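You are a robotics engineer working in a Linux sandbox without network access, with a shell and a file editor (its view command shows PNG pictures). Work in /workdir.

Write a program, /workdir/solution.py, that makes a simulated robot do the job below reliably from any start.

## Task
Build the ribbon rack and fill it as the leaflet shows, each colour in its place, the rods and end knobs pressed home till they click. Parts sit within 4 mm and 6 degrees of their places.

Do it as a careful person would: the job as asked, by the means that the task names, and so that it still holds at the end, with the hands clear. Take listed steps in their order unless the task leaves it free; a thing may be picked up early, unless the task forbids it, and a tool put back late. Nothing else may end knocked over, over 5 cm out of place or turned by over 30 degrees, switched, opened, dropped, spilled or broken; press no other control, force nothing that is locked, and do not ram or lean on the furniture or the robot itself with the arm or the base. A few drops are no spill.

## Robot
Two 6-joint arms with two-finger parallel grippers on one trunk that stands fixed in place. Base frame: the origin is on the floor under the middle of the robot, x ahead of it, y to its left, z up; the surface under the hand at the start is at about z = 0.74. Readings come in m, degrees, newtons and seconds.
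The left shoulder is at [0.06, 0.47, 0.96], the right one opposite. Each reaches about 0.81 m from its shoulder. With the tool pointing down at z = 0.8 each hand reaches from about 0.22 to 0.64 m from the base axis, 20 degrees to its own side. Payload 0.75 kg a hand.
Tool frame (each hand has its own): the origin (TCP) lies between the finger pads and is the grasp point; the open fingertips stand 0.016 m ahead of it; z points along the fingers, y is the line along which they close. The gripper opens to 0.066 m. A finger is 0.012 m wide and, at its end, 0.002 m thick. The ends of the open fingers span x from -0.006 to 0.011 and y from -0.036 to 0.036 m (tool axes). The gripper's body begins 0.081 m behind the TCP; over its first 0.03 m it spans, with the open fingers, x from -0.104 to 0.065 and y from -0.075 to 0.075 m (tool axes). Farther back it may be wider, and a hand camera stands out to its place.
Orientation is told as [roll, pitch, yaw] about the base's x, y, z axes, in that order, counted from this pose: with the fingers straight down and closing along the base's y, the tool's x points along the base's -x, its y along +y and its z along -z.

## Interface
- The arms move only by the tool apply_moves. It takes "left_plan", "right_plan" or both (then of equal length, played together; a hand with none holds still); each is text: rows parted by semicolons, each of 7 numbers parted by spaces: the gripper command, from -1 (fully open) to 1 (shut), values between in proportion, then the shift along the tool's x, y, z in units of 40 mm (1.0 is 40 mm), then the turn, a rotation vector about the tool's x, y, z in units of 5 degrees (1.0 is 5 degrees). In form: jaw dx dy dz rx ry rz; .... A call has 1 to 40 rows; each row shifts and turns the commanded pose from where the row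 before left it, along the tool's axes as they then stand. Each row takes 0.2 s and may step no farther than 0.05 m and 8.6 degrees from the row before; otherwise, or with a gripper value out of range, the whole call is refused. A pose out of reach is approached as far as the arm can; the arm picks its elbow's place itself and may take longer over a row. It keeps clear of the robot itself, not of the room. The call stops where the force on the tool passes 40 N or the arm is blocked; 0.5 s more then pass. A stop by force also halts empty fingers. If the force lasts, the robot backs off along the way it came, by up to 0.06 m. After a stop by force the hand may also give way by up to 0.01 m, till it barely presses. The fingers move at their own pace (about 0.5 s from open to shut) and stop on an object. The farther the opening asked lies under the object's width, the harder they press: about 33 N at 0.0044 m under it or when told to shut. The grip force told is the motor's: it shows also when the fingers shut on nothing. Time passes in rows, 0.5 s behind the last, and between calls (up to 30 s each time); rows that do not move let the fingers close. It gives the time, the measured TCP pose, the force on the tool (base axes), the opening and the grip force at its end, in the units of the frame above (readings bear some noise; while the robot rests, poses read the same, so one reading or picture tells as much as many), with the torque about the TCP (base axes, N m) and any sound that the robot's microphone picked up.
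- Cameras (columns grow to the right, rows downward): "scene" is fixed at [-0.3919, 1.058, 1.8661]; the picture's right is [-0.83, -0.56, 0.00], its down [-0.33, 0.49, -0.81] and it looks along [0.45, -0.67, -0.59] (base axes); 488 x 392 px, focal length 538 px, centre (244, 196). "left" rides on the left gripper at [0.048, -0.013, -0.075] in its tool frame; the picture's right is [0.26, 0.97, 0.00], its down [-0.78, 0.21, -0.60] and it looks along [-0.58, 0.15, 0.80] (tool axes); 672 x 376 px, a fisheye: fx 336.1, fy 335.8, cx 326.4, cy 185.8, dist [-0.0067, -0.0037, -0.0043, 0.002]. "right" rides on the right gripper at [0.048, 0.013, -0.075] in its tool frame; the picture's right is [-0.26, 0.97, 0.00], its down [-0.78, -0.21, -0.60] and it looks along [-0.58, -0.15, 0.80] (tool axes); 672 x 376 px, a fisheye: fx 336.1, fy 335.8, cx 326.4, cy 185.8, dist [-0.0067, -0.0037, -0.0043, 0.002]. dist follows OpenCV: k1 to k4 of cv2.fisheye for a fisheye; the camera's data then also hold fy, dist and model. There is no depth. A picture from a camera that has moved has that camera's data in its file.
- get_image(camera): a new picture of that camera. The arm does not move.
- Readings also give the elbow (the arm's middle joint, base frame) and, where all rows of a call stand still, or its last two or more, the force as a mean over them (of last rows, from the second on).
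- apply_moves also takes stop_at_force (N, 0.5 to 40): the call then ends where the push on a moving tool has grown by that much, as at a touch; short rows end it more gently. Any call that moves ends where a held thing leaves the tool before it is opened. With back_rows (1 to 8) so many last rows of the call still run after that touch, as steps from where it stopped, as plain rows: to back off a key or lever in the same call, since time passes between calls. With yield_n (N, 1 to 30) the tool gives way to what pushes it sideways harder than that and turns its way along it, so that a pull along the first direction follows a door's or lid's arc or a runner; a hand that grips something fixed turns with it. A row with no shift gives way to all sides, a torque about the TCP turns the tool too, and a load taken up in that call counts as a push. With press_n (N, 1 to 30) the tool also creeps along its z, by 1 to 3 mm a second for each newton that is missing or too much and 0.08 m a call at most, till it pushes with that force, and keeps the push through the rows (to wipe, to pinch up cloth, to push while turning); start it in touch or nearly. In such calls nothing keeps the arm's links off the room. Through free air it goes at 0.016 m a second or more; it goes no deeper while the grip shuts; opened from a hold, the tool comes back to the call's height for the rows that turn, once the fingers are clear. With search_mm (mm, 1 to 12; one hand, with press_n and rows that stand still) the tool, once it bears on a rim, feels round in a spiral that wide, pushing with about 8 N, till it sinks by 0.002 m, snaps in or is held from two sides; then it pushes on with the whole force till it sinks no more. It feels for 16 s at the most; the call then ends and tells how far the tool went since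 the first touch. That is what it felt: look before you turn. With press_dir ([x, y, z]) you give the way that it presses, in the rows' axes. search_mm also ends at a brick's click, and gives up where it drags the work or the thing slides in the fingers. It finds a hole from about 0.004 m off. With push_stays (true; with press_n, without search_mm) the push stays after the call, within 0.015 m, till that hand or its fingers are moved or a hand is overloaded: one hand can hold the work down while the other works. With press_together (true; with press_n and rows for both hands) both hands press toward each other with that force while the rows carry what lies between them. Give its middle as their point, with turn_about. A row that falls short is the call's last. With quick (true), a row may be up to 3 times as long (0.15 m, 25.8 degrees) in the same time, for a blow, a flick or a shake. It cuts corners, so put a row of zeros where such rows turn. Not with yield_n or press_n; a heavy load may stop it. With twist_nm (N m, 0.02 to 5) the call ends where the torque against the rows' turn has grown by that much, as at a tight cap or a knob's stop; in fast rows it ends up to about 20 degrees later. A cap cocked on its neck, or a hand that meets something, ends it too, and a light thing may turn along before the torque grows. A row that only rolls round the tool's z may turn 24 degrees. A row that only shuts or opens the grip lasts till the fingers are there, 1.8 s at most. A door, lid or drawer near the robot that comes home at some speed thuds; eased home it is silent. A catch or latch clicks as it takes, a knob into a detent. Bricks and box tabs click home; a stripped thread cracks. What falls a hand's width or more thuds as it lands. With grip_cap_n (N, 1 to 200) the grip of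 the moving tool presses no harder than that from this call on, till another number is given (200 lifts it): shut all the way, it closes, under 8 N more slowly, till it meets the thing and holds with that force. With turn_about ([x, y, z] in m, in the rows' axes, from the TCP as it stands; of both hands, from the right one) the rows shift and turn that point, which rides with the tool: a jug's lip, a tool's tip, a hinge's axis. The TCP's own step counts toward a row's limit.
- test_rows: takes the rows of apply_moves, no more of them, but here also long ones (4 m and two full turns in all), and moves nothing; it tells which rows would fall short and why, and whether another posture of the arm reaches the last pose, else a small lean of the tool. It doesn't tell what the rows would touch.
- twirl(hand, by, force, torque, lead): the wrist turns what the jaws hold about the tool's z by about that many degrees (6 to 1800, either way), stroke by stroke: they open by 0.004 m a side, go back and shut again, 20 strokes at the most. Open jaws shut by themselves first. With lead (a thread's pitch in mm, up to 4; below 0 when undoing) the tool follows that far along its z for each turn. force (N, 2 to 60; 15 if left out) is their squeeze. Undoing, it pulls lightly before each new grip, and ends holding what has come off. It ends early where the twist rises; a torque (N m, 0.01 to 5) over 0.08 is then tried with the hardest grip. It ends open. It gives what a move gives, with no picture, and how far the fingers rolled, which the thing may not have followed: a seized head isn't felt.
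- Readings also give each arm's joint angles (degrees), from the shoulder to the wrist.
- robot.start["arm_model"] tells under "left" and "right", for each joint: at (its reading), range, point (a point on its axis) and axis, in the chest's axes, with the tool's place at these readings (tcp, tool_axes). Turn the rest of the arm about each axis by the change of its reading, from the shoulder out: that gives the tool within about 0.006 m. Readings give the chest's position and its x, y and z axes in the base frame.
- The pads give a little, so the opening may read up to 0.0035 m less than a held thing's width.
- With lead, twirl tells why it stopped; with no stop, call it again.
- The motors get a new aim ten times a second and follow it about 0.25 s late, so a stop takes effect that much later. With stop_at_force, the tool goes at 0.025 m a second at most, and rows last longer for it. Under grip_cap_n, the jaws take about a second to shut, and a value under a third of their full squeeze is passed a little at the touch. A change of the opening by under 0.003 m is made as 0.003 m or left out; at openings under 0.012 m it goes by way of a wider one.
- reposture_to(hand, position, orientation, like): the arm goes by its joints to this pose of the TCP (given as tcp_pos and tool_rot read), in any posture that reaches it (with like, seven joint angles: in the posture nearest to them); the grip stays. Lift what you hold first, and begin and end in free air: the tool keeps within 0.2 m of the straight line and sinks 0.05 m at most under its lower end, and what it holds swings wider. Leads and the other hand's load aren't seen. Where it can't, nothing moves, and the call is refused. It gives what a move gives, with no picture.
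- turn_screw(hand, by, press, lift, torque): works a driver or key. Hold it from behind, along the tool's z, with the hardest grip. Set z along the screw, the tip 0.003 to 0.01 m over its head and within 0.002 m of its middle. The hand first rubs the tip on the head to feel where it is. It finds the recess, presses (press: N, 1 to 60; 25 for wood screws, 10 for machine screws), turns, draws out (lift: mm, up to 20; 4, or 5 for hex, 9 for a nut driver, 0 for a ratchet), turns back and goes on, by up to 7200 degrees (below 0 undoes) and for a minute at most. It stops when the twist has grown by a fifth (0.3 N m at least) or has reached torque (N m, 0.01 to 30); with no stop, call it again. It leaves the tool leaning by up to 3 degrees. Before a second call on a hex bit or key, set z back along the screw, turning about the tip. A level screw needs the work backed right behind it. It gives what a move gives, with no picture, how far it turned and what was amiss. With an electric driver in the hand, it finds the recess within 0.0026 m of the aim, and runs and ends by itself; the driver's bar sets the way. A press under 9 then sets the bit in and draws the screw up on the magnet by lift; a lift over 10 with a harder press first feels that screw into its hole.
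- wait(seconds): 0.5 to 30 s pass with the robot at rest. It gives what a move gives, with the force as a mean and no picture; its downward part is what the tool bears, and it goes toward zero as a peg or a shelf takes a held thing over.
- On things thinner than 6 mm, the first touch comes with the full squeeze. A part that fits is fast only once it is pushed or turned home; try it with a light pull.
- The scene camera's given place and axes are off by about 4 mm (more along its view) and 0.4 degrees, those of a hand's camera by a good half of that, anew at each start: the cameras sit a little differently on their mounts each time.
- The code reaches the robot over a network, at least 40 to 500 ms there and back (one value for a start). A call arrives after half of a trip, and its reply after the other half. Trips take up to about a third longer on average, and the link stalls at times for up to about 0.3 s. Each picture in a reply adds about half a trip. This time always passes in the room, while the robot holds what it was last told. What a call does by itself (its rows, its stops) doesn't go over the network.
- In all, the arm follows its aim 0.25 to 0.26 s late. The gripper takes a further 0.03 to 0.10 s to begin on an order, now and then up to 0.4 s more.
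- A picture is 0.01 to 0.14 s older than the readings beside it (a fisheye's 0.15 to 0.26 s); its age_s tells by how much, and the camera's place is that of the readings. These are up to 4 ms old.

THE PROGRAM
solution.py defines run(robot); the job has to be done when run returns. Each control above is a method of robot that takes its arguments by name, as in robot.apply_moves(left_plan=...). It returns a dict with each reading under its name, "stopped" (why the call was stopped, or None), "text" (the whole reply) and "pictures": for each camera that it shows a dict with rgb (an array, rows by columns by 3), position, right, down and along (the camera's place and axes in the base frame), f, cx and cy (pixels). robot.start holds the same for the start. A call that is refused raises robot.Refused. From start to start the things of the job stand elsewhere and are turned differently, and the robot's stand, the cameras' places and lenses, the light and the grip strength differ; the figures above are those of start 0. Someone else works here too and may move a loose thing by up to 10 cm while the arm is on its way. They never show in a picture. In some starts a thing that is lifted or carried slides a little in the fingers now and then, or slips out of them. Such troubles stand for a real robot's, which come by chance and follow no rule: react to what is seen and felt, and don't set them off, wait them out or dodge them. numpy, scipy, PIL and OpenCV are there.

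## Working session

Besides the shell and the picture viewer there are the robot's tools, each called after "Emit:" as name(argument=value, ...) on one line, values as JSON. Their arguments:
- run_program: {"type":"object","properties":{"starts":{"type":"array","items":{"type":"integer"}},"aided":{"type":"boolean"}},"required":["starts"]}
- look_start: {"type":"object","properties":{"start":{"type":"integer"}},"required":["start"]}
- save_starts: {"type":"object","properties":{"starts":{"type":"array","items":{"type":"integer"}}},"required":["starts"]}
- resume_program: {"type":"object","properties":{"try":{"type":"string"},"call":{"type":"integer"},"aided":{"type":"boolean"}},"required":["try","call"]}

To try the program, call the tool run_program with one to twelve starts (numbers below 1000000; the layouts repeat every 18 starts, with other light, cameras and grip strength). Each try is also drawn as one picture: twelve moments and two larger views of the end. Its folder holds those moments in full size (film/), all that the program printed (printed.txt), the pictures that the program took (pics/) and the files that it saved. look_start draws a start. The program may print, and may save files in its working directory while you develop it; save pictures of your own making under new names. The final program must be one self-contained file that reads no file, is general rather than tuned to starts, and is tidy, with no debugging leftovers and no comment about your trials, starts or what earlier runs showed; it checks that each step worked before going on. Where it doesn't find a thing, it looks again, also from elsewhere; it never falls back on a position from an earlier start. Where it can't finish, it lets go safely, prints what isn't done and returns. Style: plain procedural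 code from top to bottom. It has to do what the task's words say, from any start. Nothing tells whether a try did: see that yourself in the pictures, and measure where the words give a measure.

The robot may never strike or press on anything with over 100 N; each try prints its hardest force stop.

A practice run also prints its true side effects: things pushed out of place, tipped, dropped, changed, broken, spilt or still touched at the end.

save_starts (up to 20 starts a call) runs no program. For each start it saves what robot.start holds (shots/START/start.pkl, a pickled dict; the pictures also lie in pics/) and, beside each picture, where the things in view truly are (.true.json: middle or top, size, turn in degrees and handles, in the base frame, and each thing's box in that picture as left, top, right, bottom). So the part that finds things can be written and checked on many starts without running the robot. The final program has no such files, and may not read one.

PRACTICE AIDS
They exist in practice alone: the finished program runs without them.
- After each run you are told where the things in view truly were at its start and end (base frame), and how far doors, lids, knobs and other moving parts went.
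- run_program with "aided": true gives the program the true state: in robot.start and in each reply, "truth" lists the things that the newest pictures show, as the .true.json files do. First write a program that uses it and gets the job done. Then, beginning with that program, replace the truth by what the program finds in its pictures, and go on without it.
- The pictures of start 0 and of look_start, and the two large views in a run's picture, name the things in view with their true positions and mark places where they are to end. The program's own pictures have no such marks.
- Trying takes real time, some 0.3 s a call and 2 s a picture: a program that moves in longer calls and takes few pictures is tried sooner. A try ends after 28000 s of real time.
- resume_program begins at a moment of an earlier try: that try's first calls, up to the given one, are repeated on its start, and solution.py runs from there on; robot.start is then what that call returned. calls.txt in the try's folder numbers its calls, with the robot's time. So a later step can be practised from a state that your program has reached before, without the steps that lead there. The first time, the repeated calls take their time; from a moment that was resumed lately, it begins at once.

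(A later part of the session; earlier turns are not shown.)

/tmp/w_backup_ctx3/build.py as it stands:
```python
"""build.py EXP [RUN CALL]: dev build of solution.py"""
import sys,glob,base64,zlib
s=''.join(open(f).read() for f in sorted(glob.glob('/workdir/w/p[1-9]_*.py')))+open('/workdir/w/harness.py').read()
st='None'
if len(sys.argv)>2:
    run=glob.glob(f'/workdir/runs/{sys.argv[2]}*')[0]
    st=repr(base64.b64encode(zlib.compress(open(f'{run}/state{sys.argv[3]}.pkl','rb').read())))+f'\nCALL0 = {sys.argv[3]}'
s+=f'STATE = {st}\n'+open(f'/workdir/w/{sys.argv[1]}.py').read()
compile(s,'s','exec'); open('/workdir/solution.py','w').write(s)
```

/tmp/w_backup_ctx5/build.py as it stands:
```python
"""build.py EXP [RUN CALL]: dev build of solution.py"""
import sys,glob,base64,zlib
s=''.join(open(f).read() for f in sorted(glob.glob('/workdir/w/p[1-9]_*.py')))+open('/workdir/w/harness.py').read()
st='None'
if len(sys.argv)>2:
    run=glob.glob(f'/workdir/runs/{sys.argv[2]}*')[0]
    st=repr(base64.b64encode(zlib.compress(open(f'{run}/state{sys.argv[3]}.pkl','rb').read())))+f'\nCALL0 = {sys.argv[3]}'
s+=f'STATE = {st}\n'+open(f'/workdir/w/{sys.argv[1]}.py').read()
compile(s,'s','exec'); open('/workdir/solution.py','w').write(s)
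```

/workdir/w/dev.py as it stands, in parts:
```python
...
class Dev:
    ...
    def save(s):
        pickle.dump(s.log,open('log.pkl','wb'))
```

```bash
cd /workdir/w; ls; cat ../runs/042_start358/calls.txt | sed -n 78,100p; cat ../runs/042_start358/printed.txt; ls ../runs/042_start358/pics | sed -n 1,400p | tr '\n' ' '
```

```text
a.png
b.png
ba.py
ba7.pkl
build.py
c.png
cal1.py
cal2.py
crop.py
dev.py
e2.py
e3.py
e4.py
ed.py
final.py
fing.py
full.py
geo.py
harness.py
j.py
j2.py
k.py
k2.py
k3.py
kin.py
lay.py
mont.py
mounts.pkl
off.py
ov.py
p1_geom.py
p2_shapes.py
p3_filter.py
p4_find.py
p5_move.py
p6_plan.py
p7_grasp.py
p8_job.py
p9_main.py
plot.py
sh.py
show.py
t1.py
t10.py
t11.py
t12.py
t13.py
t14.py
t15.py
t16.py
t17.py
t18.py
t19.py
t2.py
t20.py
t21.py
t22.py
t3.py
t4.py
t5.py
t6.py
t61.py
t62.py
t63.py
t64.py
t65.py
t66.py
t7.py
t8.py
t9.py
vis0.py
x1.py
x10.py
x11.py
x12.py
x13.py
x14.py
x15.py
x2.py
x3.py
x4.py
x5.py
x6.py
x7.py
x8.py
x9.py
z.py
78 141.8 s apply_moves
79 143.9 s apply_moves
80 146.2 s apply_moves
81 146.3 s get_image
82 149.0 s apply_moves
83 149.2 s get_image
84 151.3 s apply_moves
85 151.4 s get_image
86 153.3 s apply_moves
87 155.0 s apply_moves
88 156.9 s apply_moves
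89 160.5 s apply_moves
90 160.7 s get_image
91 163.7 s apply_moves
92 163.8 s get_image
93 164.1 s get_image
94 175.9 s apply_moves
95 178.6 s apply_moves
96 180.6 s apply_moves
97 180.7 s get_image
98 185.3 s apply_moves
99 185.5 s get_image
100 190.8 s apply_moves
upright: the upright does not lie in the fingers as it did
upright: the upright has slipped from the fingers
upright: the upright is not in sight
upright: the upright is not in sight
upright: the upright is not in sight
upright: the upright is not in sight
Given up: the upright would not go in.
Not done: upright, rod 1, rod 2, rod 3, spool 6, spool 11, spool 2, spool 9, spool 8, spool 3, spool 5, spool 4, spool 10, spool 7, spool 1, spool 12, knob 1, knob 2, knob 3, bar
000_left.json 000_left.png 000_right.json 000_right.png 000_scene.json 000_scene.png 002_left.json 002_left.png 003_right.json 003_right.png 006_left.json 006_left.png 007_right.json 007_right.png 009_left.json 009_left.png 010_right.json 010_right.png 013_right.json 013_right.png 015_right.json 015_right.png 018_right.json 018_right.png 020_right.json 020_right.png 023_right.json 023_right.png 027_left.json 027_left.png 029_left.json 029_left.png 032_left.json 032_left.png 037_right.json 037_right.png 039_right.json 039_right.png 044_right.json 044_right.png 047_right.json 047_right.png 049_right.json 049_right.png 052_right.json 052_right.png 054_right.json 054_right.png 057_right.json 057_right.png 059_right.json 059_right.png 062_right.json 062_right.png 064_right.json 064_right.png 066_right.json 066_right.png 071_right.json 071_right.png 074_right.json 074_right.png 076_right.json 076_right.png 081_right.json 081_right.png 086_right.json 086_right.png 088_right.json 088_right.png 090_right.json 090_right.png 095_right.json 095_right.png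 100_right.json 100_right.png 102_left.json 102_left.png 104_left.json 104_left.png 110_right.json 110_right.png 113_right.json 113_right.png 114_left.json 114_left.png 119_right.json 119_right.png 122_right.json 122_right.png 128_right.json 128_right.png 130_right.json 130_right.png 132_right.json 132_right.png 136_left.json 136_left.png 140_right.json 140_right.png 142_left.json 142_left.png 145_left.json 145_left.png 147_left.json 147_left.png 150_right.json 150_right.png 152_left.json 152_left.png 154_left.json 154_left.png 157_left.json 157_left.png 159_right.json 159_right.png 161_left.json 161_left.png 164_left.json 164_left.png 166_left.json 166_left.png 169_right.json 169_right.png 171_left.json 171_left.png 173_left.json 173_left.png 176_left.json 176_left.png 178_left.json 178_left.png 180_left.json 180_left.png 183_left.json 183_left.png 185_left.json 185_left.png 187_right.json 187_right.png 190_right.json 190_right.png 192_left.json 192_left.png 194_right.json 194_right.png 196_left.json 196_left.png 198_right.json 198_right.png 201_left.json 201_left.png 203_left.json 203_left.png 205_left.json 205_left.png 207_left.json 207_left.png 210_right.json 210_right.png 212_right.json 212_right.png 214_right.json 214_right.png 218_right.json 218_right.png 221_right.json 221_right.png 223_right.json 223_right.png 226_left.json 226_left.png 228_left.json 228_left.png 230_left.json 230_left.png 233_left.json 233_left.png 235_right.json 235_right.png 237_right.json 237_right.png 239_left.json 239_left.png 241_left.json 241_left.png 244_right.json 244_right.png 246_right.json 246_right.png 248_left.json 248_left.png 250_left.json 250_left.png 252_right.json 252_right.png 254_right.json 254_right.png 257_right.json 257_right.png 259_right.json 259_right.png 263_right.json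 263_right.png 265_right.json 265_right.png 267_right.json 267_right.png 270_left.json 270_left.png 273_left.json 273_left.png 275_left.json 275_left.png 277_left.json 277_left.png 279_left.json 279_left.png 281_left.json 281_left.png 284_left.json 284_left.png 286_right.json 286_right.png 288_left.json 288_left.png 290_left.json 290_left.png 292_left.json 292_left.png 295_right.json 295_right.png 297_left.json 297_left.png 299_left.json 299_left.png 301_left.json 301_left.png 303_left.json 303_left.png 305_left.json 305_left.png 308_left.json 308_left.png 310_left.json 310_left.png 312_left.json 312_left.png 314_right.json 314_right.png 316_right.json 316_right.png 318_left.json 318_left.png 321_left.json 321_left.png 323_left.json 323_left.png 325_left.json 325_left.png 327_left.json 327_left.png 329_right.json 329_right.png 331_right.json 331_right.png 333_right.json 333_right.png 335_right.json 335_right.png 340_right.json 340_right.png 342_right.json 342_right.png 344_right.json 344_right.png 347_left.json 347_left.png 349_left.json 349_left.png 351_left.json 351_left.png 353_left.json 353_left.png 356_left.json 356_left.png 358_right.json 358_right.png 360_left.json 360_left.png 362_left.json 362_left.png 364_left.json 364_left.png 366_left.json 366_left.png 368_right.json 368_right.png 371_left.json 371_left.png 373_left.json 373_left.png 375_left.json 375_left.png 377_left.json 377_left.png 379_right.json 379_right.png 381_left.json 381_left.png 383_right.json 383_right.png 385_right.json 385_right.png 387_right.json 387_right.png 390_right.json 390_right.png 392_right.json 392_right.png 
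```

```bash
cd /workdir/w; cat p9_main.py
```

```text
# ---------------------------------------------------------------- picking parts up

places = {}      # for each part, in the leaflet's order: what it goes on, its pose there, the way in, how many mm it goes in


def list_places():
    places.clear()
    places["upright"] = "base", shift(SLOT_X, SLOT_Y, 0.5), -Z, TENON
    for rod, (x, z) in zip(RODS, ROD_HOLES):
        places[rod] = "upright", shift(x, -UPRIGHT_HALF, z), Y, PEG
    for rod, end, colours in zip(RODS, ROD_ENDS, LEAFLET):
        for k, colour in enumerate(colours):
            name = next(name for name in SPOOLS if things[name]["shape"]["colour"] == colour and name not in places)
            face = COLLAR + 2 + SPOOL_WIDTH * k
            places[name] = rod, shift(0, -face - SPOOL_WIDTH / 2, 0), Y, end - face
    for rod, end, knob in zip(RODS, ROD_ENDS, KNOBS):
        places[knob] = rod, shift(0, -end, 0), Y, KNOB_HALF
    places["bar"] = "base", shift(BAR_X, BAR_Y, BAR_SHOULDER), -Z, BAR_FOOT - BAR_SHOULDER


def place_of(name, out=0, aside=(0, 0, 0)):
    """A part's place in the room, some mm out along its way in."""
    parent, seat, way, _ = places[name]
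    return where(parent) @ seat @ shift(*(aside - way * out))


def short_by(name):
    """How many mm a part still has to go in."""
    return -(inverse(place_of(name)) @ where(name))[:3, 3] @ places[name][2] / MM


def aim_at(hand, name, out, aside=(0, 0, 0)):
    return place_of(name, out, aside) @ on(name, hand)


def check_hold(hands, name, also=()):
    """Lets some hands look how a part lies in the fingers."""
    unsettle(name, 1.5, 1.5)
    marks = follow([snap(hand) for hand in hands], [name, *also])
    if not seen(marks, name, 0.55, 8):
        raise Trouble(f"the {name} does not lie in the fingers as it did")
    return marks


def let_go(hand, back=50):
    arms[hand]["weight"] = 0
    grip(hand, min(OPEN, arms[hand]["gap"] + RELEASE + MM), 2)
    move(hand, where(hand) @ shift(0, 0, -back), 15)


def close_in(hand, name, way, counted):
    """From before a grasp: looks, moves in, shuts the fingers and lets the part ride on the hand."""
    G, planned, giver = way["grasp"], where(name), [OTHER[hand]] * (held_by(OTHER[hand]) == name)
    for back in (24, 0):
        for loose in giver + [root(name)]:
            unsettle(loose, 1.5, 0.5)
        view = snap(hand)
        found = seen(follow([view], giver + [name]), name, 0.75 if giver else 0.5 if name in KNOBS else 0.6, 8)
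        if found and name in KNOBS:
            tell_ends(view, name)
        distance, angle = apart(planned, where(name))
        if not found or distance > 0.02 or angle > 15:
            raise Trouble(f"the {name} is not where it was")
        move(hand, where(name) @ G @ shift(0, 0, -back), 20 if back else 10)
    grip(hand, 0, 4)
    if abs(arms[hand]["gap"] - way["width"] + MM) > 3 * MM:
        grip(hand, way["opening"])
        move(hand, where(hand) @ shift(0, 0, -50), 15)
        raise Trouble(f"the {name} is not between the fingers")
    unsettle(root(name), 1.5, 0.5)
    off = to_twist(on(hand, name) @ G) * [1, 0, 1, 0, 1, 0]
    A = adjoint(counted)
    put(name, hand, from_twist(off) @ inverse(counted), A @ spread([1, 0.15, 1], [0.4, 1.5, 0.4]) @ A.T)
    arms[hand]["weight"] = 2.5 * (name == "upright")


def on_its_way(name):
    """Whether a part sits on its rod or in its hole, be it short of its place."""
    _, _, way, depth = places[name]
    aside = np.cross((inverse(place_of(name)) @ where(name))[:3, 3], way)
    return np.linalg.norm(aside) < 12 * MM and -12 < short_by(name) < depth + 5


def drawn_out(hand, name):
    """The tool's pose at which the part that it holds is clear of its rod or hole."""
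    _, _, way, depth = places[name]
    return moved(where(hand), -place_of(name)[:3, :3] @ way * (depth + 14 - short_by(name)) * MM)


def lift(hand, name):
    """Lifts a part that has just been gripped, or draws it off its rod or out of its hole. Leaves it if it is caught."""
    here = where(hand)
    goal = drawn_out(hand, name) if on_its_way(name) else raised(hand, here, here[2, 3] + 0.04)
    move(hand, goal, 5 if on_its_way(name) else 12, free=False)
    if apart(where(hand), goal)[0] > 9 * MM:
        move(hand, here, 12, free=False)
        hand_over(name, None)
        let_go(hand)
        raise Trouble(f"the {name} is caught")


def take(hand, name, way, counted, meet):
    """One step of a plan: a hand takes a part from where it lies, or from the other hand at a meeting pose."""
    other, before = OTHER[hand], way["grasp"] @ shift(0, 0, -65)
    log("step", hand, name, "merit", round(way["merit"], 2), "G", tw(way["grasp"]).round(), "q", joints_for(hand, (where(name) if meet is None else meet) @ way["grasp"]).round())
    if things[name]["parent"] == hand:
        put(name, hand, inverse(counted), adjoint(counted) @ spread(1, 1) @ adjoint(counted).T)
    elif meet is None:
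        clear_way(hand, where(name) @ way["grasp"])
        travel({hand: where(name) @ before}, {hand: way["opening"]})
        close_in(hand, name, way, counted)
        lift(hand, name)
    else:
        travel({hand: meet @ before}, {hand: way["opening"]})
        travel({other: meet @ on(name, other)})
        check_hold([other], name)
        close_in(hand, name, way, counted)
        let_go(other)


def put_down(hand, poses):
    """Sets what a hand holds on the table, at the first of some poses or else as it is held."""
    name = held_by(hand)
    if poses:
        T = poses[0] @ on(name, hand)
    else:
        around, points = obstacles(hand), hand_points(hand, arms[hand]["gap"], True)
        spots = [world["middle"] + [x, y, 0] for x in np.arange(-0.13, 0.14, 0.04) for y in np.arange(-0.52, 0.53, 0.04)]
        poses = [tool_pose(spot, bearing(hand, spot), 15) for spot in spots]
        poses = [moved(T, Z * (TABLE - apply(T, points)[:, 2].min())) for T in poses]
        T = max(poses, key=lambda T: min(clearance(apply(T, points), around, 0.05, 0), ease(hand, T) / 600))
    clear_way(hand, T)
    travel({hand: moved(T, Z * 0.03)})
    move(hand, moved(T, -Z * MM), 5, free=False)
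    hand_over(name, None)
    loosen(name, spread(2, 3))
    let_go(hand)


def fetch(name, hands):
    """Gets a part into one of these hands, held so that it can be put in its place. Gives that hand. A knob
    that is held by the wrong end stays so when it is passed over, so it is laid down and taken anew."""
    goals = [place_of(name), place_of(name, places[name][3] + 35)]
    for _ in range(5):
        steps, ready = plan_carry(name, goals, hands)
        holder = things[name]["parent"]
        if not ready and name in KNOBS and holder in HANDS:
            rest = next((T for T in resting_poses(holder)[:10] if plan_carry(name, goals, hands, T)[1]), None)
            if rest is not None:
                put_down(holder, [rest])
                locate(name)
                continue
        if not steps:
            break
        for hand, way, counted, meet in steps:
            take(hand, name, way, counted, meet)
        if ready:
            return hand
        check_hold([hand], name)
    if things[name]["parent"] in HANDS:
        put_down(things[name]["parent"], resting_poses(things[name]["parent"]))
    raise Trouble(f"there is no way to hold the {name} for its place")


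# ---------------------------------------------------------------- putting parts in

NUDGES = [(0, 0), (0, 0), (-1.2, 0), (0, -1.2), (0, 1.2), (1.2, 0)]
PRESSED = RODS + KNOBS


def look_at_rack(hand, name="base"):
    unsettle("base", 1.5, 0.5)
    marks = look(hand, [name])
    if agreement(marks, "base")[1] < 0.65:
        raise Trouble("the rack is not where it was")
    return marks


def post_watcher(hand, name):
    """Brings the other hand to where it sees a held part's place from the side."""
    parent, seat, _, depth = places[name]
    other, tools = OTHER[hand], [aim_at(hand, name, out) for out in (0, depth + 35, depth + 70)]
    spot, distance, azimuth = place_of(name)[:3, 3], 0.2, 0
    if parent == "base":
        spot, distance, azimuth = apply(where("base"), seat[:3, 3] * [1, 1, 0]), 0.25, 75 * SIDE[other]
    T = plan_gaze(other, spot, distance, heading(where("base")) + azimuth, 55, tools)
    clear_way(other, T)
    travel({other: T}, {other: OPEN})
    look_at_rack(other)


def watch(hand, name):
    """Looks at a held part and at the rack; both hands do, unless it is a spool."""
    unsettle("base", 1, 0.3)
    if name != "upright":
        relax("upright", places["upright"][1], 0.75, spread([0.3, 0.3, 0.2], [0.8, 0.1, 0.25]))
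    parent = places[name][0]
    if parent in RODS:
        relax(parent, places[parent][1], 0.75, spread([0.15, 0.3, 0.15], [0.6, 0, 0.6]))
    if agreement(check_hold([hand] if name in SPOOLS else [OTHER[hand], hand], name, ["base"]), "base")[1] < 0.65:
        raise Trouble("the rack is not where it was")


def line_up(hand, name, out, aside):
    for _ in range(4):
        move(hand, aim_at(hand, name, out, aside), 10)
        watch(hand, name)
        distance, angle = apart(where(hand), aim_at(hand, name, out, aside))
        if distance < 3.5 * MM and angle < 2.5:
            return
    raise Trouble(f"the {name} does not line up with its place")


def yielding(hand, name):
    """The arm gives more in some directions than in others. Gives how far aside a hand has to aim, for each mm
    that it aims ahead, to push a part straight in."""
    T, way = place_of(name), places[name][2]
    J = joint_twists(hand, joints_for(hand, aim_at(hand, name, 0)))
    J = T[:3, :3].T @ (J[:3] - skew(T[:3, 3]) @ J[3:])
    give = J @ (way @ J / STIFFNESS)
    return give / (give @ way) - way


def wiggle(hand, name):
    """Works a part that has caught some mm further in, by a straight push with small circles."""
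    aside = yielding(hand, name)
    aside *= min(4, 3.5 / np.linalg.norm(aside))
    circles = [turn(places[name][2], angle) @ unit(aside) * 1.5 for angle in range(0, 720, 60)]
    drive({hand: [aim_at(hand, name, short_by(name) - 4, aside + off) for off in circles + [0, -aside / 3]]}, free=False)
    watch(hand, name)
    log("   wiggled", name, aside.round(1), tw(inverse(place_of(name)) @ where(name)).round(1))


def enter(hand, name):
    """Brings a held part past the rim at which it could catch. A close fit is aimed a little to the side from
    which the part slides toward its hole when it touches."""
    _, _, way, depth = places[name]
    rim = depth - TIP * (name in SPOOLS)
    for u, v in NUDGES:
        aside = u * X + v * np.cross(X, way) + (name not in SPOOLS) * unit(yielding(hand, name))
        line_up(hand, name, depth + 7, aside)
        log("   lined up", name, aside.round(1), tw(inverse(place_of(name, depth + 7, aside)) @ where(name)).round(1), "hold", tw(on(hand, name)).round(1))
        for deep, enough in ((8, 4),) if name in SPOOLS else ((4.5, 1.5), (8.5, 4.5)):
            move(hand, aim_at(hand, name, rim - deep, aside * (deep < 8.5)), 3, free=False)
            watch(hand, name)
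            log("   entered", name, deep, round(rim - short_by(name), 1), tw(inverse(place_of(name)) @ where(name)).round(1))
            if short_by(name) > rim - enough - 1:
                wiggle(hand, name)
            if short_by(name) > rim - enough:
                break
        else:
            return
        move(hand, drawn_out(hand, name), 5, free=False)
    raise Trouble(f"the {name} catches at its place")


def brace_at(off):
    return where("upright") @ shift(0, off, 0) @ world["brace"]


def steady(name, G):
    """Sets the left hand's shut fingertips behind the upright, in line with a part that the right hand will
    press with its tool at G."""
    parent, seat = places[name][:2]
    world["brace"] = plan_brace((seat if parent == "upright" else places[parent][1])[:3, 3], place_of(name) @ G)
    log("   brace", tw(world["brace"]).round())
    travel({"left": brace_at(30)}, {"left": 0})
    for off in (7, 1):
        look_at_rack("left")
        move("left", brace_at(off), 10, free=off > 1)


def press(name, G, most):
    """Presses a rod or a knob home against the left hand, harder and harder, till it clicks."""
    axis = where("upright")[:3, 1]
    try:
        for force in range(4, most + 1, 4):
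            if world["clicked"]:
                break
            push_with("left", -axis * (force + 4), apply(where("left"), [0.004, 0, 0.0157]))
            push_with("right", axis * force, place_of(name)[:3, 3])
            drive({"left": [brace_at(0)], "right": [place_of(name) @ G]}, free=False)
            log("   push", force, "short", tw(inverse(place_of(name)) @ where("right") @ inverse(G)).round(1))
    except Trouble as trouble:
        print(f"{name}: {trouble}")
    for hand in HANDS:
        push_with(hand)
    drive({"left": [brace_at(2)], "right": [where("right")]}, free=False)
    things[name]["fast"] = world["clicked"]


def shove(name):
    """Presses a knob that sits on its rod home with the right hand's shut fingertips."""
    ways = [style((0, -KNOB_HALF - 6, 0), 90, lean, 11, 0, 0, play=0) for lean in (35, 45, 55)]
    G = max(grasp_options("right", name, [place_of(name, -5)], ways), key=lambda way: way["merit"])["grasp"]
    world["clicked"] = False
    steady(name, G)
    travel({"right": place_of(name, 25) @ G}, {"right": 0})
    for out in (9, 3):
        look_at_rack("right")
        move("right", place_of(name, out) @ G, 8, free=out > 3)
    press(name, G, 32)
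    move("right", place_of(name, 25) @ G, 10, free=False)


def take_as_placed(name):
    """Enters a part as lying in its place, give or take its play. A spool hangs a little low on its rod."""
    parent, seat = places[name][:2]
    if name in SPOOLS:
        put(name, parent, seat @ shift(0, 0, -1.8), spread([0.3, 1, 0.2], [1, 0, 1]))
    else:
        put(name, parent, seat, spread([0.3, 1, 0.3], 1) if name in PRESSED else spread(1, 1))


def insert(name):
    """Takes a part to its place, puts it in and lets go."""
    parent, _, _, depth = places[name]
    hand = fetch(name, HANDS if name == "upright" else ["right"])
    mark("held " + name)
    if name in SPOOLS:
        clear_way(hand, aim_at(hand, name, 0))
    else:
        post_watcher(hand, name)
    travel({hand: aim_at(hand, name, depth + 35)})
    watch(hand, name)
    world["clicked"] = False
    try:
        enter(hand, name)
        if name in PRESSED:
            steady(name, on(name, hand))
            press(name, on(name, hand), 32 if name in RODS else 12)
            if name in RODS and not things[name]["fast"]:
                raise Trouble(f"the {name} has not clicked")
        else:
            move(hand, aim_at(hand, name, -2.5 * (parent == "base")), 8 if name in SPOOLS else 4, free=False)
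            if name not in SPOOLS:
                watch(hand, name)
            log("   seated", name, tw(inverse(place_of(name)) @ where(name)).round(1))
            if short_by(name) > (3 if name in SPOOLS else 1.5):
                wiggle(hand, name)
            if short_by(name) > 3 or not near_place(name, 6):
                raise Trouble(f"the {name} stops short of its place")
    except Trouble:
        if held_by(hand) and short_by(name) < depth + 5:
            move(hand, drawn_out(hand, name), 5, free=False)
        raise
    take_as_placed(name)
    let_go(hand)
    marks = look_at_rack(hand, name)
    log("   placed", name, "%d/%.2f" % support(marks.get(name, NO_MARKS)), tw(inverse(place_of(name)) @ where(name)).round(1), "base", tw(where("base")).round(1))
    if not seen(marks, name, 0.6, 8) or not in_place(name):
        raise Trouble(f"the {name} is not seen in its place")


def near_place(name, mm):
    T = inverse(place_of(name)) @ where(name)
    return np.linalg.norm(T[:3, 3]) < mm * MM and abs(T[1, 1]) > np.cos(6 * DEG)


def in_place(name):
    """Whether a part lies in its place, as far as is known."""
    return not lost(name) and root(name) == "base" and near_place(name, 4.5)


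def done(name):
    return things[name].get("fast") if name in PRESSED else in_place(name)


def install(name):
    for attempt in range(6):
        try:
            if attempt:
                for hand in HANDS:
                    make_room(hand)
                locate("base")
                if attempt > 1:
                    compare_arms(5)
                if things[name]["parent"] not in HANDS and not things[name].get("fast"):
                    locate(name, (-20, 0, 20)[attempt % 3])
            if not done(name) and not (name in KNOBS and in_place(name)):
                insert(name)
            if name in KNOBS and not done(name):
                shove(name)
            if not done(name):
                raise Trouble(f"the {name} has not clicked")
            if name in KNOBS:
                for held in family(places[name][0])[1:]:
                    take_as_placed(held)
            mark("done " + name)
            return
        except Trouble as trouble:
            print(f"{name}: {trouble}")
            log("TROUBLE", name, trouble)
    raise Trouble(f"the {name} would not go in")


# ---------------------------------------------------------------- the job

def inspect():
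    """Looks at the rack from both sides. Gives the parts that are not in their places."""
    counts = {name: np.zeros(2) for name in places}
    for hand, azimuth in (("right", 50), ("left", -40)):
        make_room(OTHER[hand])
        travel({hand: plan_gaze(hand, apply(where("base"), [0, 0.02, 0.05]), 0.3, azimuth, 45)}, {hand: OPEN})
        for name, marks in look_at_rack(hand).items():
            points, share = support(marks)
            counts[name] = counts.get(name, 0) + np.array([points, points * share])
    log("   inspect", {name: counts[name].round() for name in places})
    return [name for name in places if not done(name) or counts[name][1] < 0.4 * counts[name][0] - 4]


def build():
    survey()
    list_places()
    mark("surveyed")
    place_base()
    mark("based")
    for name in places:
        install(name)


def run(robot):
    start_arms(robot)
    add_parts()
    job()


def job():
    try:
        build()
        wrong = inspect()
    except (Trouble, world["robot"].Refused) as trouble:
        print(f"Given up: {trouble}.")
        log("GIVEN UP", trouble)
        wrong = [name for name in places if not done(name)] or ["the rack"]
    for hand in HANDS:
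        try:
            if held_by(hand):
                put_down(hand, resting_poses(hand))
            make_room(hand)
        except (Trouble, world["robot"].Refused) as trouble:
            print(f"{hand} hand: {trouble}")
    print("Not done: " + ", ".join(wrong) if wrong else "The rack is built and filled.")
```

```bash
cd /workdir/w; cat x15.py; cat build.py; cat sh.py; python3 - <<'E'
from PIL import Image
import glob
fs=['102_left','104_left','110_right','113_right','114_left','119_right']
ims=[Image.open(f'../runs/042_start358/pics/{f}.png') for f in fs]
W,H=ims[0].size
M=Image.new('RGB',(W*2,H*3))
for i,im in enumerate(ims): M.paste(im,((i%2)*W,(i//2)*H))
M.save('a.png')
E
```

```text
def main():
    r = world["robot"]
    for k in range(1):
        for c in ("left", "right", "scene"): r.get_image(camera=c)
    print({k: v for k, v in r.start.items() if "left" in k and "elbow" not in k})
"""build.py EXP [RUN CALL ...]: dev build of solution.py"""
import sys,glob,base64,zlib,os,pickle
s=''.join(open(f).read() for f in sorted(glob.glob('/workdir/w/p[1-9]_*.py')))+open('/workdir/w/harness.py').read()
states={}
for rn,call in zip(sys.argv[2::2],sys.argv[3::2]):
    run=glob.glob(f'/workdir/runs/{rn}*')[0]; L={e['n']:e for e in pickle.load(open(run+'/log.pkl','rb'))}; n=int(call)
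    b=open(f'{run}/state{call}.pkl','rb').read() if os.path.exists(f'{run}/state{call}.pkl') else zlib.decompress(L[n]['state'])
    while 'reply' not in L[n]: n-=1
    states[L[n]['reply']['clock']]=int(call),base64.b64encode(zlib.compress(b))
s+=f'STATES = {states!r}\n'+open(f'/workdir/w/{sys.argv[1]}.py').read()
compile(s,'s','exec'); open('/workdir/solution.py','w').write(s)
"""sh.py RUN cols scale call.. : overlays of a run's pictures -> a.png"""
import sys,glob,pickle,cv2,numpy as np
from mont import mont
run=glob.glob(f'/workdir/runs/{sys.argv[1]}*')[0]; L={e['n']:e for e in pickle.load(open(run+'/log.pkl','rb'))}
sc=float(sys.argv[3]); ims=[]
for a in sys.argv[4:]:
    n=int(a.rstrip('p')); e=L[n]; im=cv2.resize(cv2.imread(f'{run}/v{n:04d}.png'),None,fx=sc,fy=sc,interpolation=cv2.INTER_CUBIC)
    if not a.endswith('p'):
      for m in e.get('marks',{}).values():
        for u0,u1,k,g in m: cv2.circle(im,(int((u0+.5)*sc*8-4),int((u1+.5)*sc*8-4)),8,((0,255,0) if k!=1 else (255,255,0)) if g else ((0,0,255) if k!=1 else (255,0,255)),-1,cv2.LINE_AA,3)
    if e['hand']!='scene': im=cv2.rotate(im,cv2.ROTATE_180)
    cv2.putText(im,f"{n} {e['hand']}",(5,18),0,0.6,(0,255,255),1); ims.append(im)
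mont(ims,'/workdir/w/a.png',int(sys.argv[2]),1)
```

View /workdir/w/a.png

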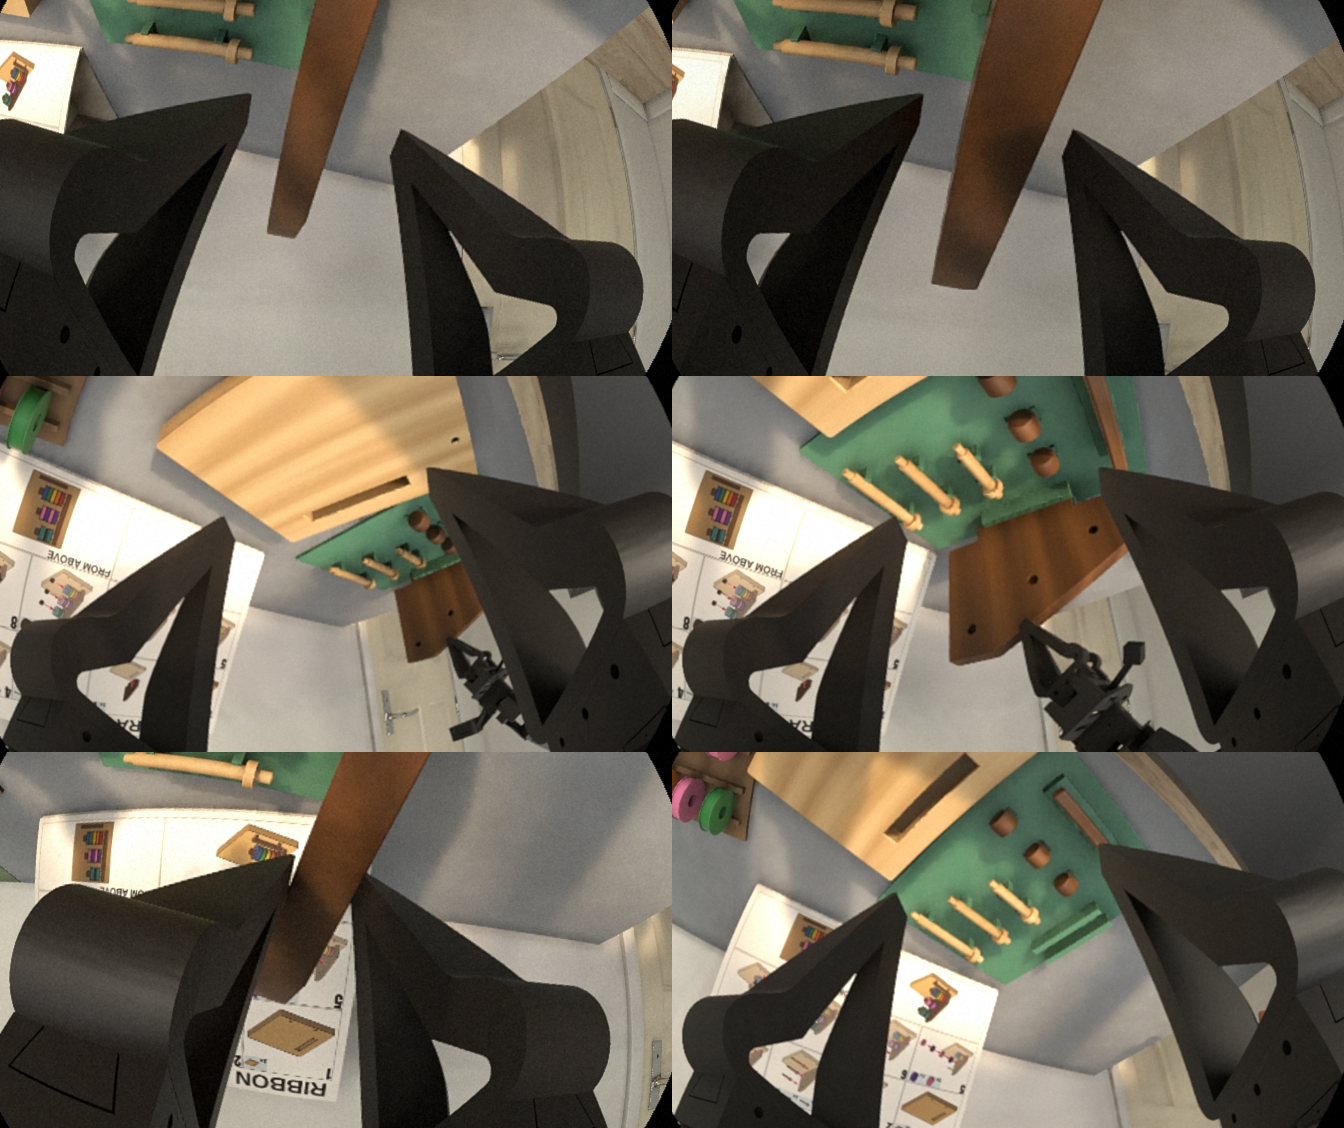

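```bash
cd /workdir/w; python3 - <<'E'
from PIL import Image
a=Image.open('../runs/042_start358/pics/110_right.png').crop((280,90,560,376)).rotate(180).resize((840,858),Image.BICUBIC)
b=Image.open('../runs/042_start358/pics/113_right.png').crop((200,40,520,376)).rotate(180).resize((817,858),Image.BICUBIC)
M=Image.new('RGB',(1660,858)); M.paste(a,(0,0)); M.paste(b,(840,0)); M.save('a.png')
E
cat p7_grasp.py | sed -n 1,200p
```

```text
# ---------------------------------------------------------------- grasps
# A grasp is the tool's pose in a part's frame. A style is a grasp with the part's width there and a cost;
# it stands for all the grasps that the part's symmetries make of it.

ROLLS = [pose(turn(Y, angle)) for angle in range(0, 360, 10)]
RELEASE = 10 * MM      # by so much the fingers open to let go


def style(place, yaw, lean, depth, width, cost, side=np.eye(4), play=17, last=True):
    """place: the point between the pads, in mm; depth: how far that lies ahead of the TCP; last: the part may
    be put in its place by this grasp."""
    G = shift(*place) @ side @ tool_pose((0, 0, 0), yaw, lean) @ shift(-2.5, 0, -depth)
    return {"grasp": G, "width": width * MM, "opening": min(OPEN, (width + play) * MM), "cost": cost + depth / 80, "last": last}


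def styles(name):
    """The ways to hold a part, those that put it in its place first, and its symmetries."""
    if name in SPOOLS:
        return ([style((0, 0, 0), 90, lean, depth, 55.4, abs(lean - 15) / 200)
                 for lean, depth in ((0, 1), (12, 1), (22, 1), (22, 6), (45, 11), (60, 11))],
                ROLLS + [R @ pose(turn(X, 180)) for R in ROLLS])
    if name in KNOBS:
        both = [(-1, 20, 8), (-1, 20, 12), (-1, 35, 8), (-1, 35, 13), (-1, 50, 10), (-1, 50, 14)]
        return ([style((0, y, 0), yaw, lean, depth, 25.6, abs(lean - 35) / 300, last=yaw > 0)
                 for yaw, more in ((90, [(-3, 50, 12), (-2, 62, 13), (-2, 72, 12)]),
                                   (-90, [(-1, 0, 11), (4, 0, 13), (3, 10, 12), (3, 20, 12), (2, 62, 13), (2, 72, 12)]))
                 for y, lean, depth in both + more]
                + [style((0, 0, z), yaw, 0, 11, 17.8, 0.3, play=14, last=False) for yaw in (0, 180) for z in (0, 3)]), ROLLS
    if name in RODS:
        end = ROD_ENDS[RODS.index(name)]
        return ([style((0, -18, 0), 90, lean, depth, 11.4, abs(35 - lean) / 200)
                 for lean, depth in ((20, 8), (35, 9), (50, 11))]
                + [style((0, -1.5, 0), -90, lean, depth, 21.4, 0, last=False)
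                   for lean, depth in ((0, 5), (15, 5), (30, 7), (15, 10))]
                + [style((0, -s, 0), yaw, lean, depth, 11.4, abs(30 - lean) / 200, last=False) for s in (37, end - 37)
                   for yaw in (90, -90) for lean, depth in ((0, 11), (20, 11), (35, 6))]), ROLLS
    if name == "upright":
        return [style((12, 0, 85), 0, lean, 3, 18.8, abs(lean - 25) / 200, play=26)
                for lean in (0, 15, 25, 35, 45)], [np.eye(4)]
    return ([style((0, -56, 0), 90, lean, 8, 13.8, max(0, lean - 20) / 50) for lean in (0, 12, 24, 37)]
            + [style((0, y, 0), 90, lean, 8, 13.8, 0, last=False) for y, leans in
               ((-56, (-15, 50)), (0, (0, 20, 40)), (56, (-45, -30, -15, 0, 15, 30))) for lean in leans]
            + [style((0, y, 0), yaw, lean, depth, 13.8, depth / 20 - 0.5 + askew / 20, pose(turn(Y, 90 + askew)), play, False)
               for y in (-24, 24) for yaw in (90, -90) for lean in (-35, -20, 0, 20, 40)
               for depth, play, askew in ((11, 12, 0), (14.5, 9, 0), (14, 11, 18))]
            + [style((0, y, 0), 90, lean, 11, 13.8, 0, pose(turn(Y, 180)), last=False) for y in (0, 18) for lean in (0, 20, 35)]
            ), [np.eye(4), pose(turn(Z, 180))]


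def merit(hand, T, points, around):
    """From below 0 (not possible) to 1: how well a tool pose, and the way to it along the fingers, suits a hand."""
    eased = ease(hand, T)
    if eased > 0:
        eased = min(eased, ease(hand, T @ shift(0, 0, -50)) + 5)
    if eased <= 0:
        return -1
    clear = min(clearance(apply(T @ shift(0, 0, -back), points), around, 0.012) + back * 0.1 * MM for back in (0, 20, 45))
    roots = clearance(apply(T, points[points[:, 2] < -0.03]), around)
    return min(eased / 30, 1) ** 0.5 * np.clip(min((clear - 0.5 * MM) / (4 * MM), (roots - 4 * MM) / (12 * MM)), -1, 1)


def grasp_options(hand, name, poses, ways, play=OPEN):
    """For each of some styles, with the part at the first of some poses and the fingers open by no more than
    some play: its merit and its best grasp. The part passes through the other poses."""
    T, before = poses[0], {key: things[name][key] for key in ("parent", "pose")}
    things[name].update(parent=None, pose=T)
    around, beside = (obstacles(hand, family(OTHER[hand]) + but) for but in ([], [name]))
    things[name].update(before)
    options, symmetries = [], styles(name)[1]
    for way in ways:
        points, shut = (hand_points(hand, gap) for gap in (min(way["opening"], way["width"] + play), way["width"]))
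        best = -1, way["grasp"]
        for G in sorted((S @ way["grasp"] for S in symmetries), key=lambda G: (T @ G)[2, 2]):
            most = np.exp(-way["cost"] - 0.4 * (1 + (T @ G)[2, 2]))
            if most > best[0] and (T @ G)[2, 2] < -0.2:
                worth = min(merit(hand, T @ G, points, around), clearance(apply(T @ G, shut), beside, 4 * MM) / (4 * MM) + 0.1)
                if most * worth > best[0]:
                    worth = min([worth] + [2 * merit(hand, P @ G, shut, beside) for P in poses[1:]])
                    best = max(best, (most * worth, G), key=lambda option: option[0])
        options.append(dict(way, merit=best[0], grasp=best[1]))
    return options


def wrist_of(G):
    return G[:3, 3] - G[:3, 2] * HAND_LENGTH


def meeting(grasps):
    """The best pose in the air for a part that both hands hold by these grasps, and its merit."""
    across = unit(wrist_of(grasps["right"]) - wrist_of(grasps["left"]))
    normal = unit(np.cross(grasps["left"][:3, 2] + grasps["right"][:3, 2], across))
    own = np.column_stack([np.cross(across, normal), across, normal])
    wanted = np.column_stack([-Z, -Y, np.cross(Z, Y)])
    poses = [pose(turn(Y, -ahead) @ turn(Z, yaw) @ turn(X, bank) @ wanted @ own.T, [x, 0, 0.99])
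             for x in (0.33, 0.39) for ahead in (0, 25) for yaw in (-30, 0, 30) for bank in (-15, 15)]
    merits = [min(ease(hand, T @ G @ shift(0, 0, -back)) for hand, G in grasps.items() for back in (0, 70)) for T in poses]
    return poses[int(np.argmax(merits))], max(merits) / 30


def plan_passing(name, giver, starts, ends, least):
    """The best way, if better than least, to pass a part from one of some grasps to one of some others."""
    taker, up, best = OTHER[giver], pose(None, 2 * Z), (least, None)
    for a in sorted(starts, key=lambda way: -way["merit"]):
        around = hand_solids(giver, up @ a["grasp"], a["width"] + 0.008)
        for b in sorted(ends, key=lambda way: -way["merit"]):
            points = hand_points(taker, b["opening"])
            most = 0.6 * min(a["merit"], b["merit"]) + 0.05 * (a["merit"] + b["merit"])
            for G in (S @ b["grasp"] for S in styles(name)[1][::2 if name != "bar" else 1]):
                if (most <= best[0] or min(a["merit"], b["merit"]) <= 0 or G[:3, 2] @ a["grasp"][:3, 2] < -0.5
                        or np.linalg.norm(wrist_of(G) - wrist_of(a["grasp"])) < 0.19):
                    continue
                clear = clearance(apply(up @ G, points), around)
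                bodies = clearance(apply(up @ G, points[points[:, 2] < -0.04]), around, 0.05)
                worth = most * min(1, clear / (5 * MM), (bodies - 0.01) / 0.03)
                if worth > best[0]:
                    T, room = meeting({giver: a["grasp"], taker: G})
                    if worth * min(room, 1) > best[0]:
                        best = worth * min(room, 1), [(giver, a, a["grasp"], None), (taker, dict(b, grasp=G), b["grasp"], T)]
    return best


def plan_carry(name, goals, hands, start=None):
    """How to get a part, from where it is or from a start, to its goals in one of these hands: a list of steps,
    each a hand, a style with the grasp to take, the grasp as it is counted from then on, and the pose at which
    the part is passed over. Also gives whether these steps get that far; if not, they only change the hold."""
    ways, holder = styles(name)[0], things[name]["parent"] if start is None else None
    ends = {hand: grasp_options(hand, name, goals, [way for way in ways if way["last"]], RELEASE) for hand in hands}
    if holder in HANDS:
        gap = arms[holder]["gap"]
        held = {"grasp": on(name, holder), "width": gap, "opening": min(OPEN, gap + RELEASE), "cost": 0, "merit": 1}
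        starts = {holder: [held], OTHER[holder]: []}
        direct = [(holder, held, grasp_options(holder, name, goals, [held])[0])] * (holder in hands)
    else:
        starts = {hand: grasp_options(hand, name, [where(name) if start is None else start], ways) for hand in HANDS}
        direct = [(hand, a, b) for hand in hands for a, b in zip(starts[hand], ends[hand])]
    best = max([(0.02, None)] + [(min(a["merit"], b["merit"]), [(hand, a, b["grasp"], None)]) for hand, a, b in direct],
               key=lambda plan: plan[0])
    for taker in hands if best[0] < 0.3 else ():
        best = max(best, plan_passing(name, OTHER[taker], starts[OTHER[taker]], ends[taker], best[0]), key=lambda plan: plan[0])
    if best[1]:
        return best[1], True
    if holder in HANDS:
        best = plan_passing(name, holder, [held], [dict(way, merit=np.exp(-way["cost"])) for way in ways], 0.02)
    else:
        best = max([best] + [(a["merit"], [(hand, a, a["grasp"], None)]) for hand in HANDS for a in starts[hand]],
                   key=lambda plan: plan[0])
    return best[1] or [], False


def resting_poses(hand):
    """Free poses on the table at which a hand can leave what it holds, the best first."""
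    name, around = held_by(hand), obstacles(hand, family(OTHER[hand]))
    G, points, own = on(name, hand), hand_points(hand, arms[hand]["gap"] + RELEASE), skin(things[name]["shape"])
    spots = [world["middle"] + [x, y, 0] for x in np.arange(-0.13, 0.14, 0.04) for y in np.arange(-0.52, 0.53, 0.04)]
    spots = [spot for spot in spots if clearance(spot[None] + Z * 4 * MM, around, 0.05, 0) > 0.035]
    options = []
    for rest, _ in rests(name):
        rest = min((rest @ S for S in styles(name)[1]), key=lambda T: (T @ G)[2, 2])
        for yaw in range(0, 360, 45):
            poses = [pose(turn(Z, yaw), spot) @ rest for spot in spots]
            worths = [min(merit(hand, T @ G, points, around), clearance(apply(T, own), around, 0.03, 0) / 0.03) for T in poses]
            options.append((max(worths), poses[int(np.argmax(worths))]))
    return [T for worth, T in sorted(options, key=lambda option: -option[0]) if worth > 0.15]


def plan_brace(spot, other_tool):
    """The left tool's pose on the upright at which its shut fingertips bear on the back, at or near a spot.
    other_tool: where the right hand will be."""
    U, points = where("upright"), hand_points("left", 0)
    around = obstacles("left", family("right") + ["upright"])
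    other = hand_solids("right", other_tool, arms["right"]["gap"])
    plate, roots, best = things["upright"]["shape"]["solids"][0], points[points[:, 2] < -0.03], (0, None)
    for lower in (0, 0.02, 0.04, 0.06):
        for yaw in range(-135, -29, 15):
            for lean in (45, 55, 65, 75):
                T = tool_pose((0, 0, 0), yaw, lean)
                turned = apply(T, points)
                tip = turned[np.argmin(turned[:, 1] + 9 * (points[:, 2] < 0.01))]
                T = moved(T, np.array([spot[0], UPRIGHT_HALF * MM, spot[2] - lower]) - tip)
                most = np.exp(-abs(yaw + 90) / 300 - lower / 0.04)
                if most > best[0] and spot[2] - lower > 0.025:
                    worth = min(merit("left", U @ T, points, around), depths(plate, apply(T, roots)).min() / 0.02,
                                (clearance(apply(U @ T, roots), other, 0.06) - 0.01) / 0.03)
                    best = max(best, (most * worth, T), key=lambda option: option[0])
    if best[1] is None:
        raise Trouble("the left hand cannot get behind the upright")
    return best[1]
```

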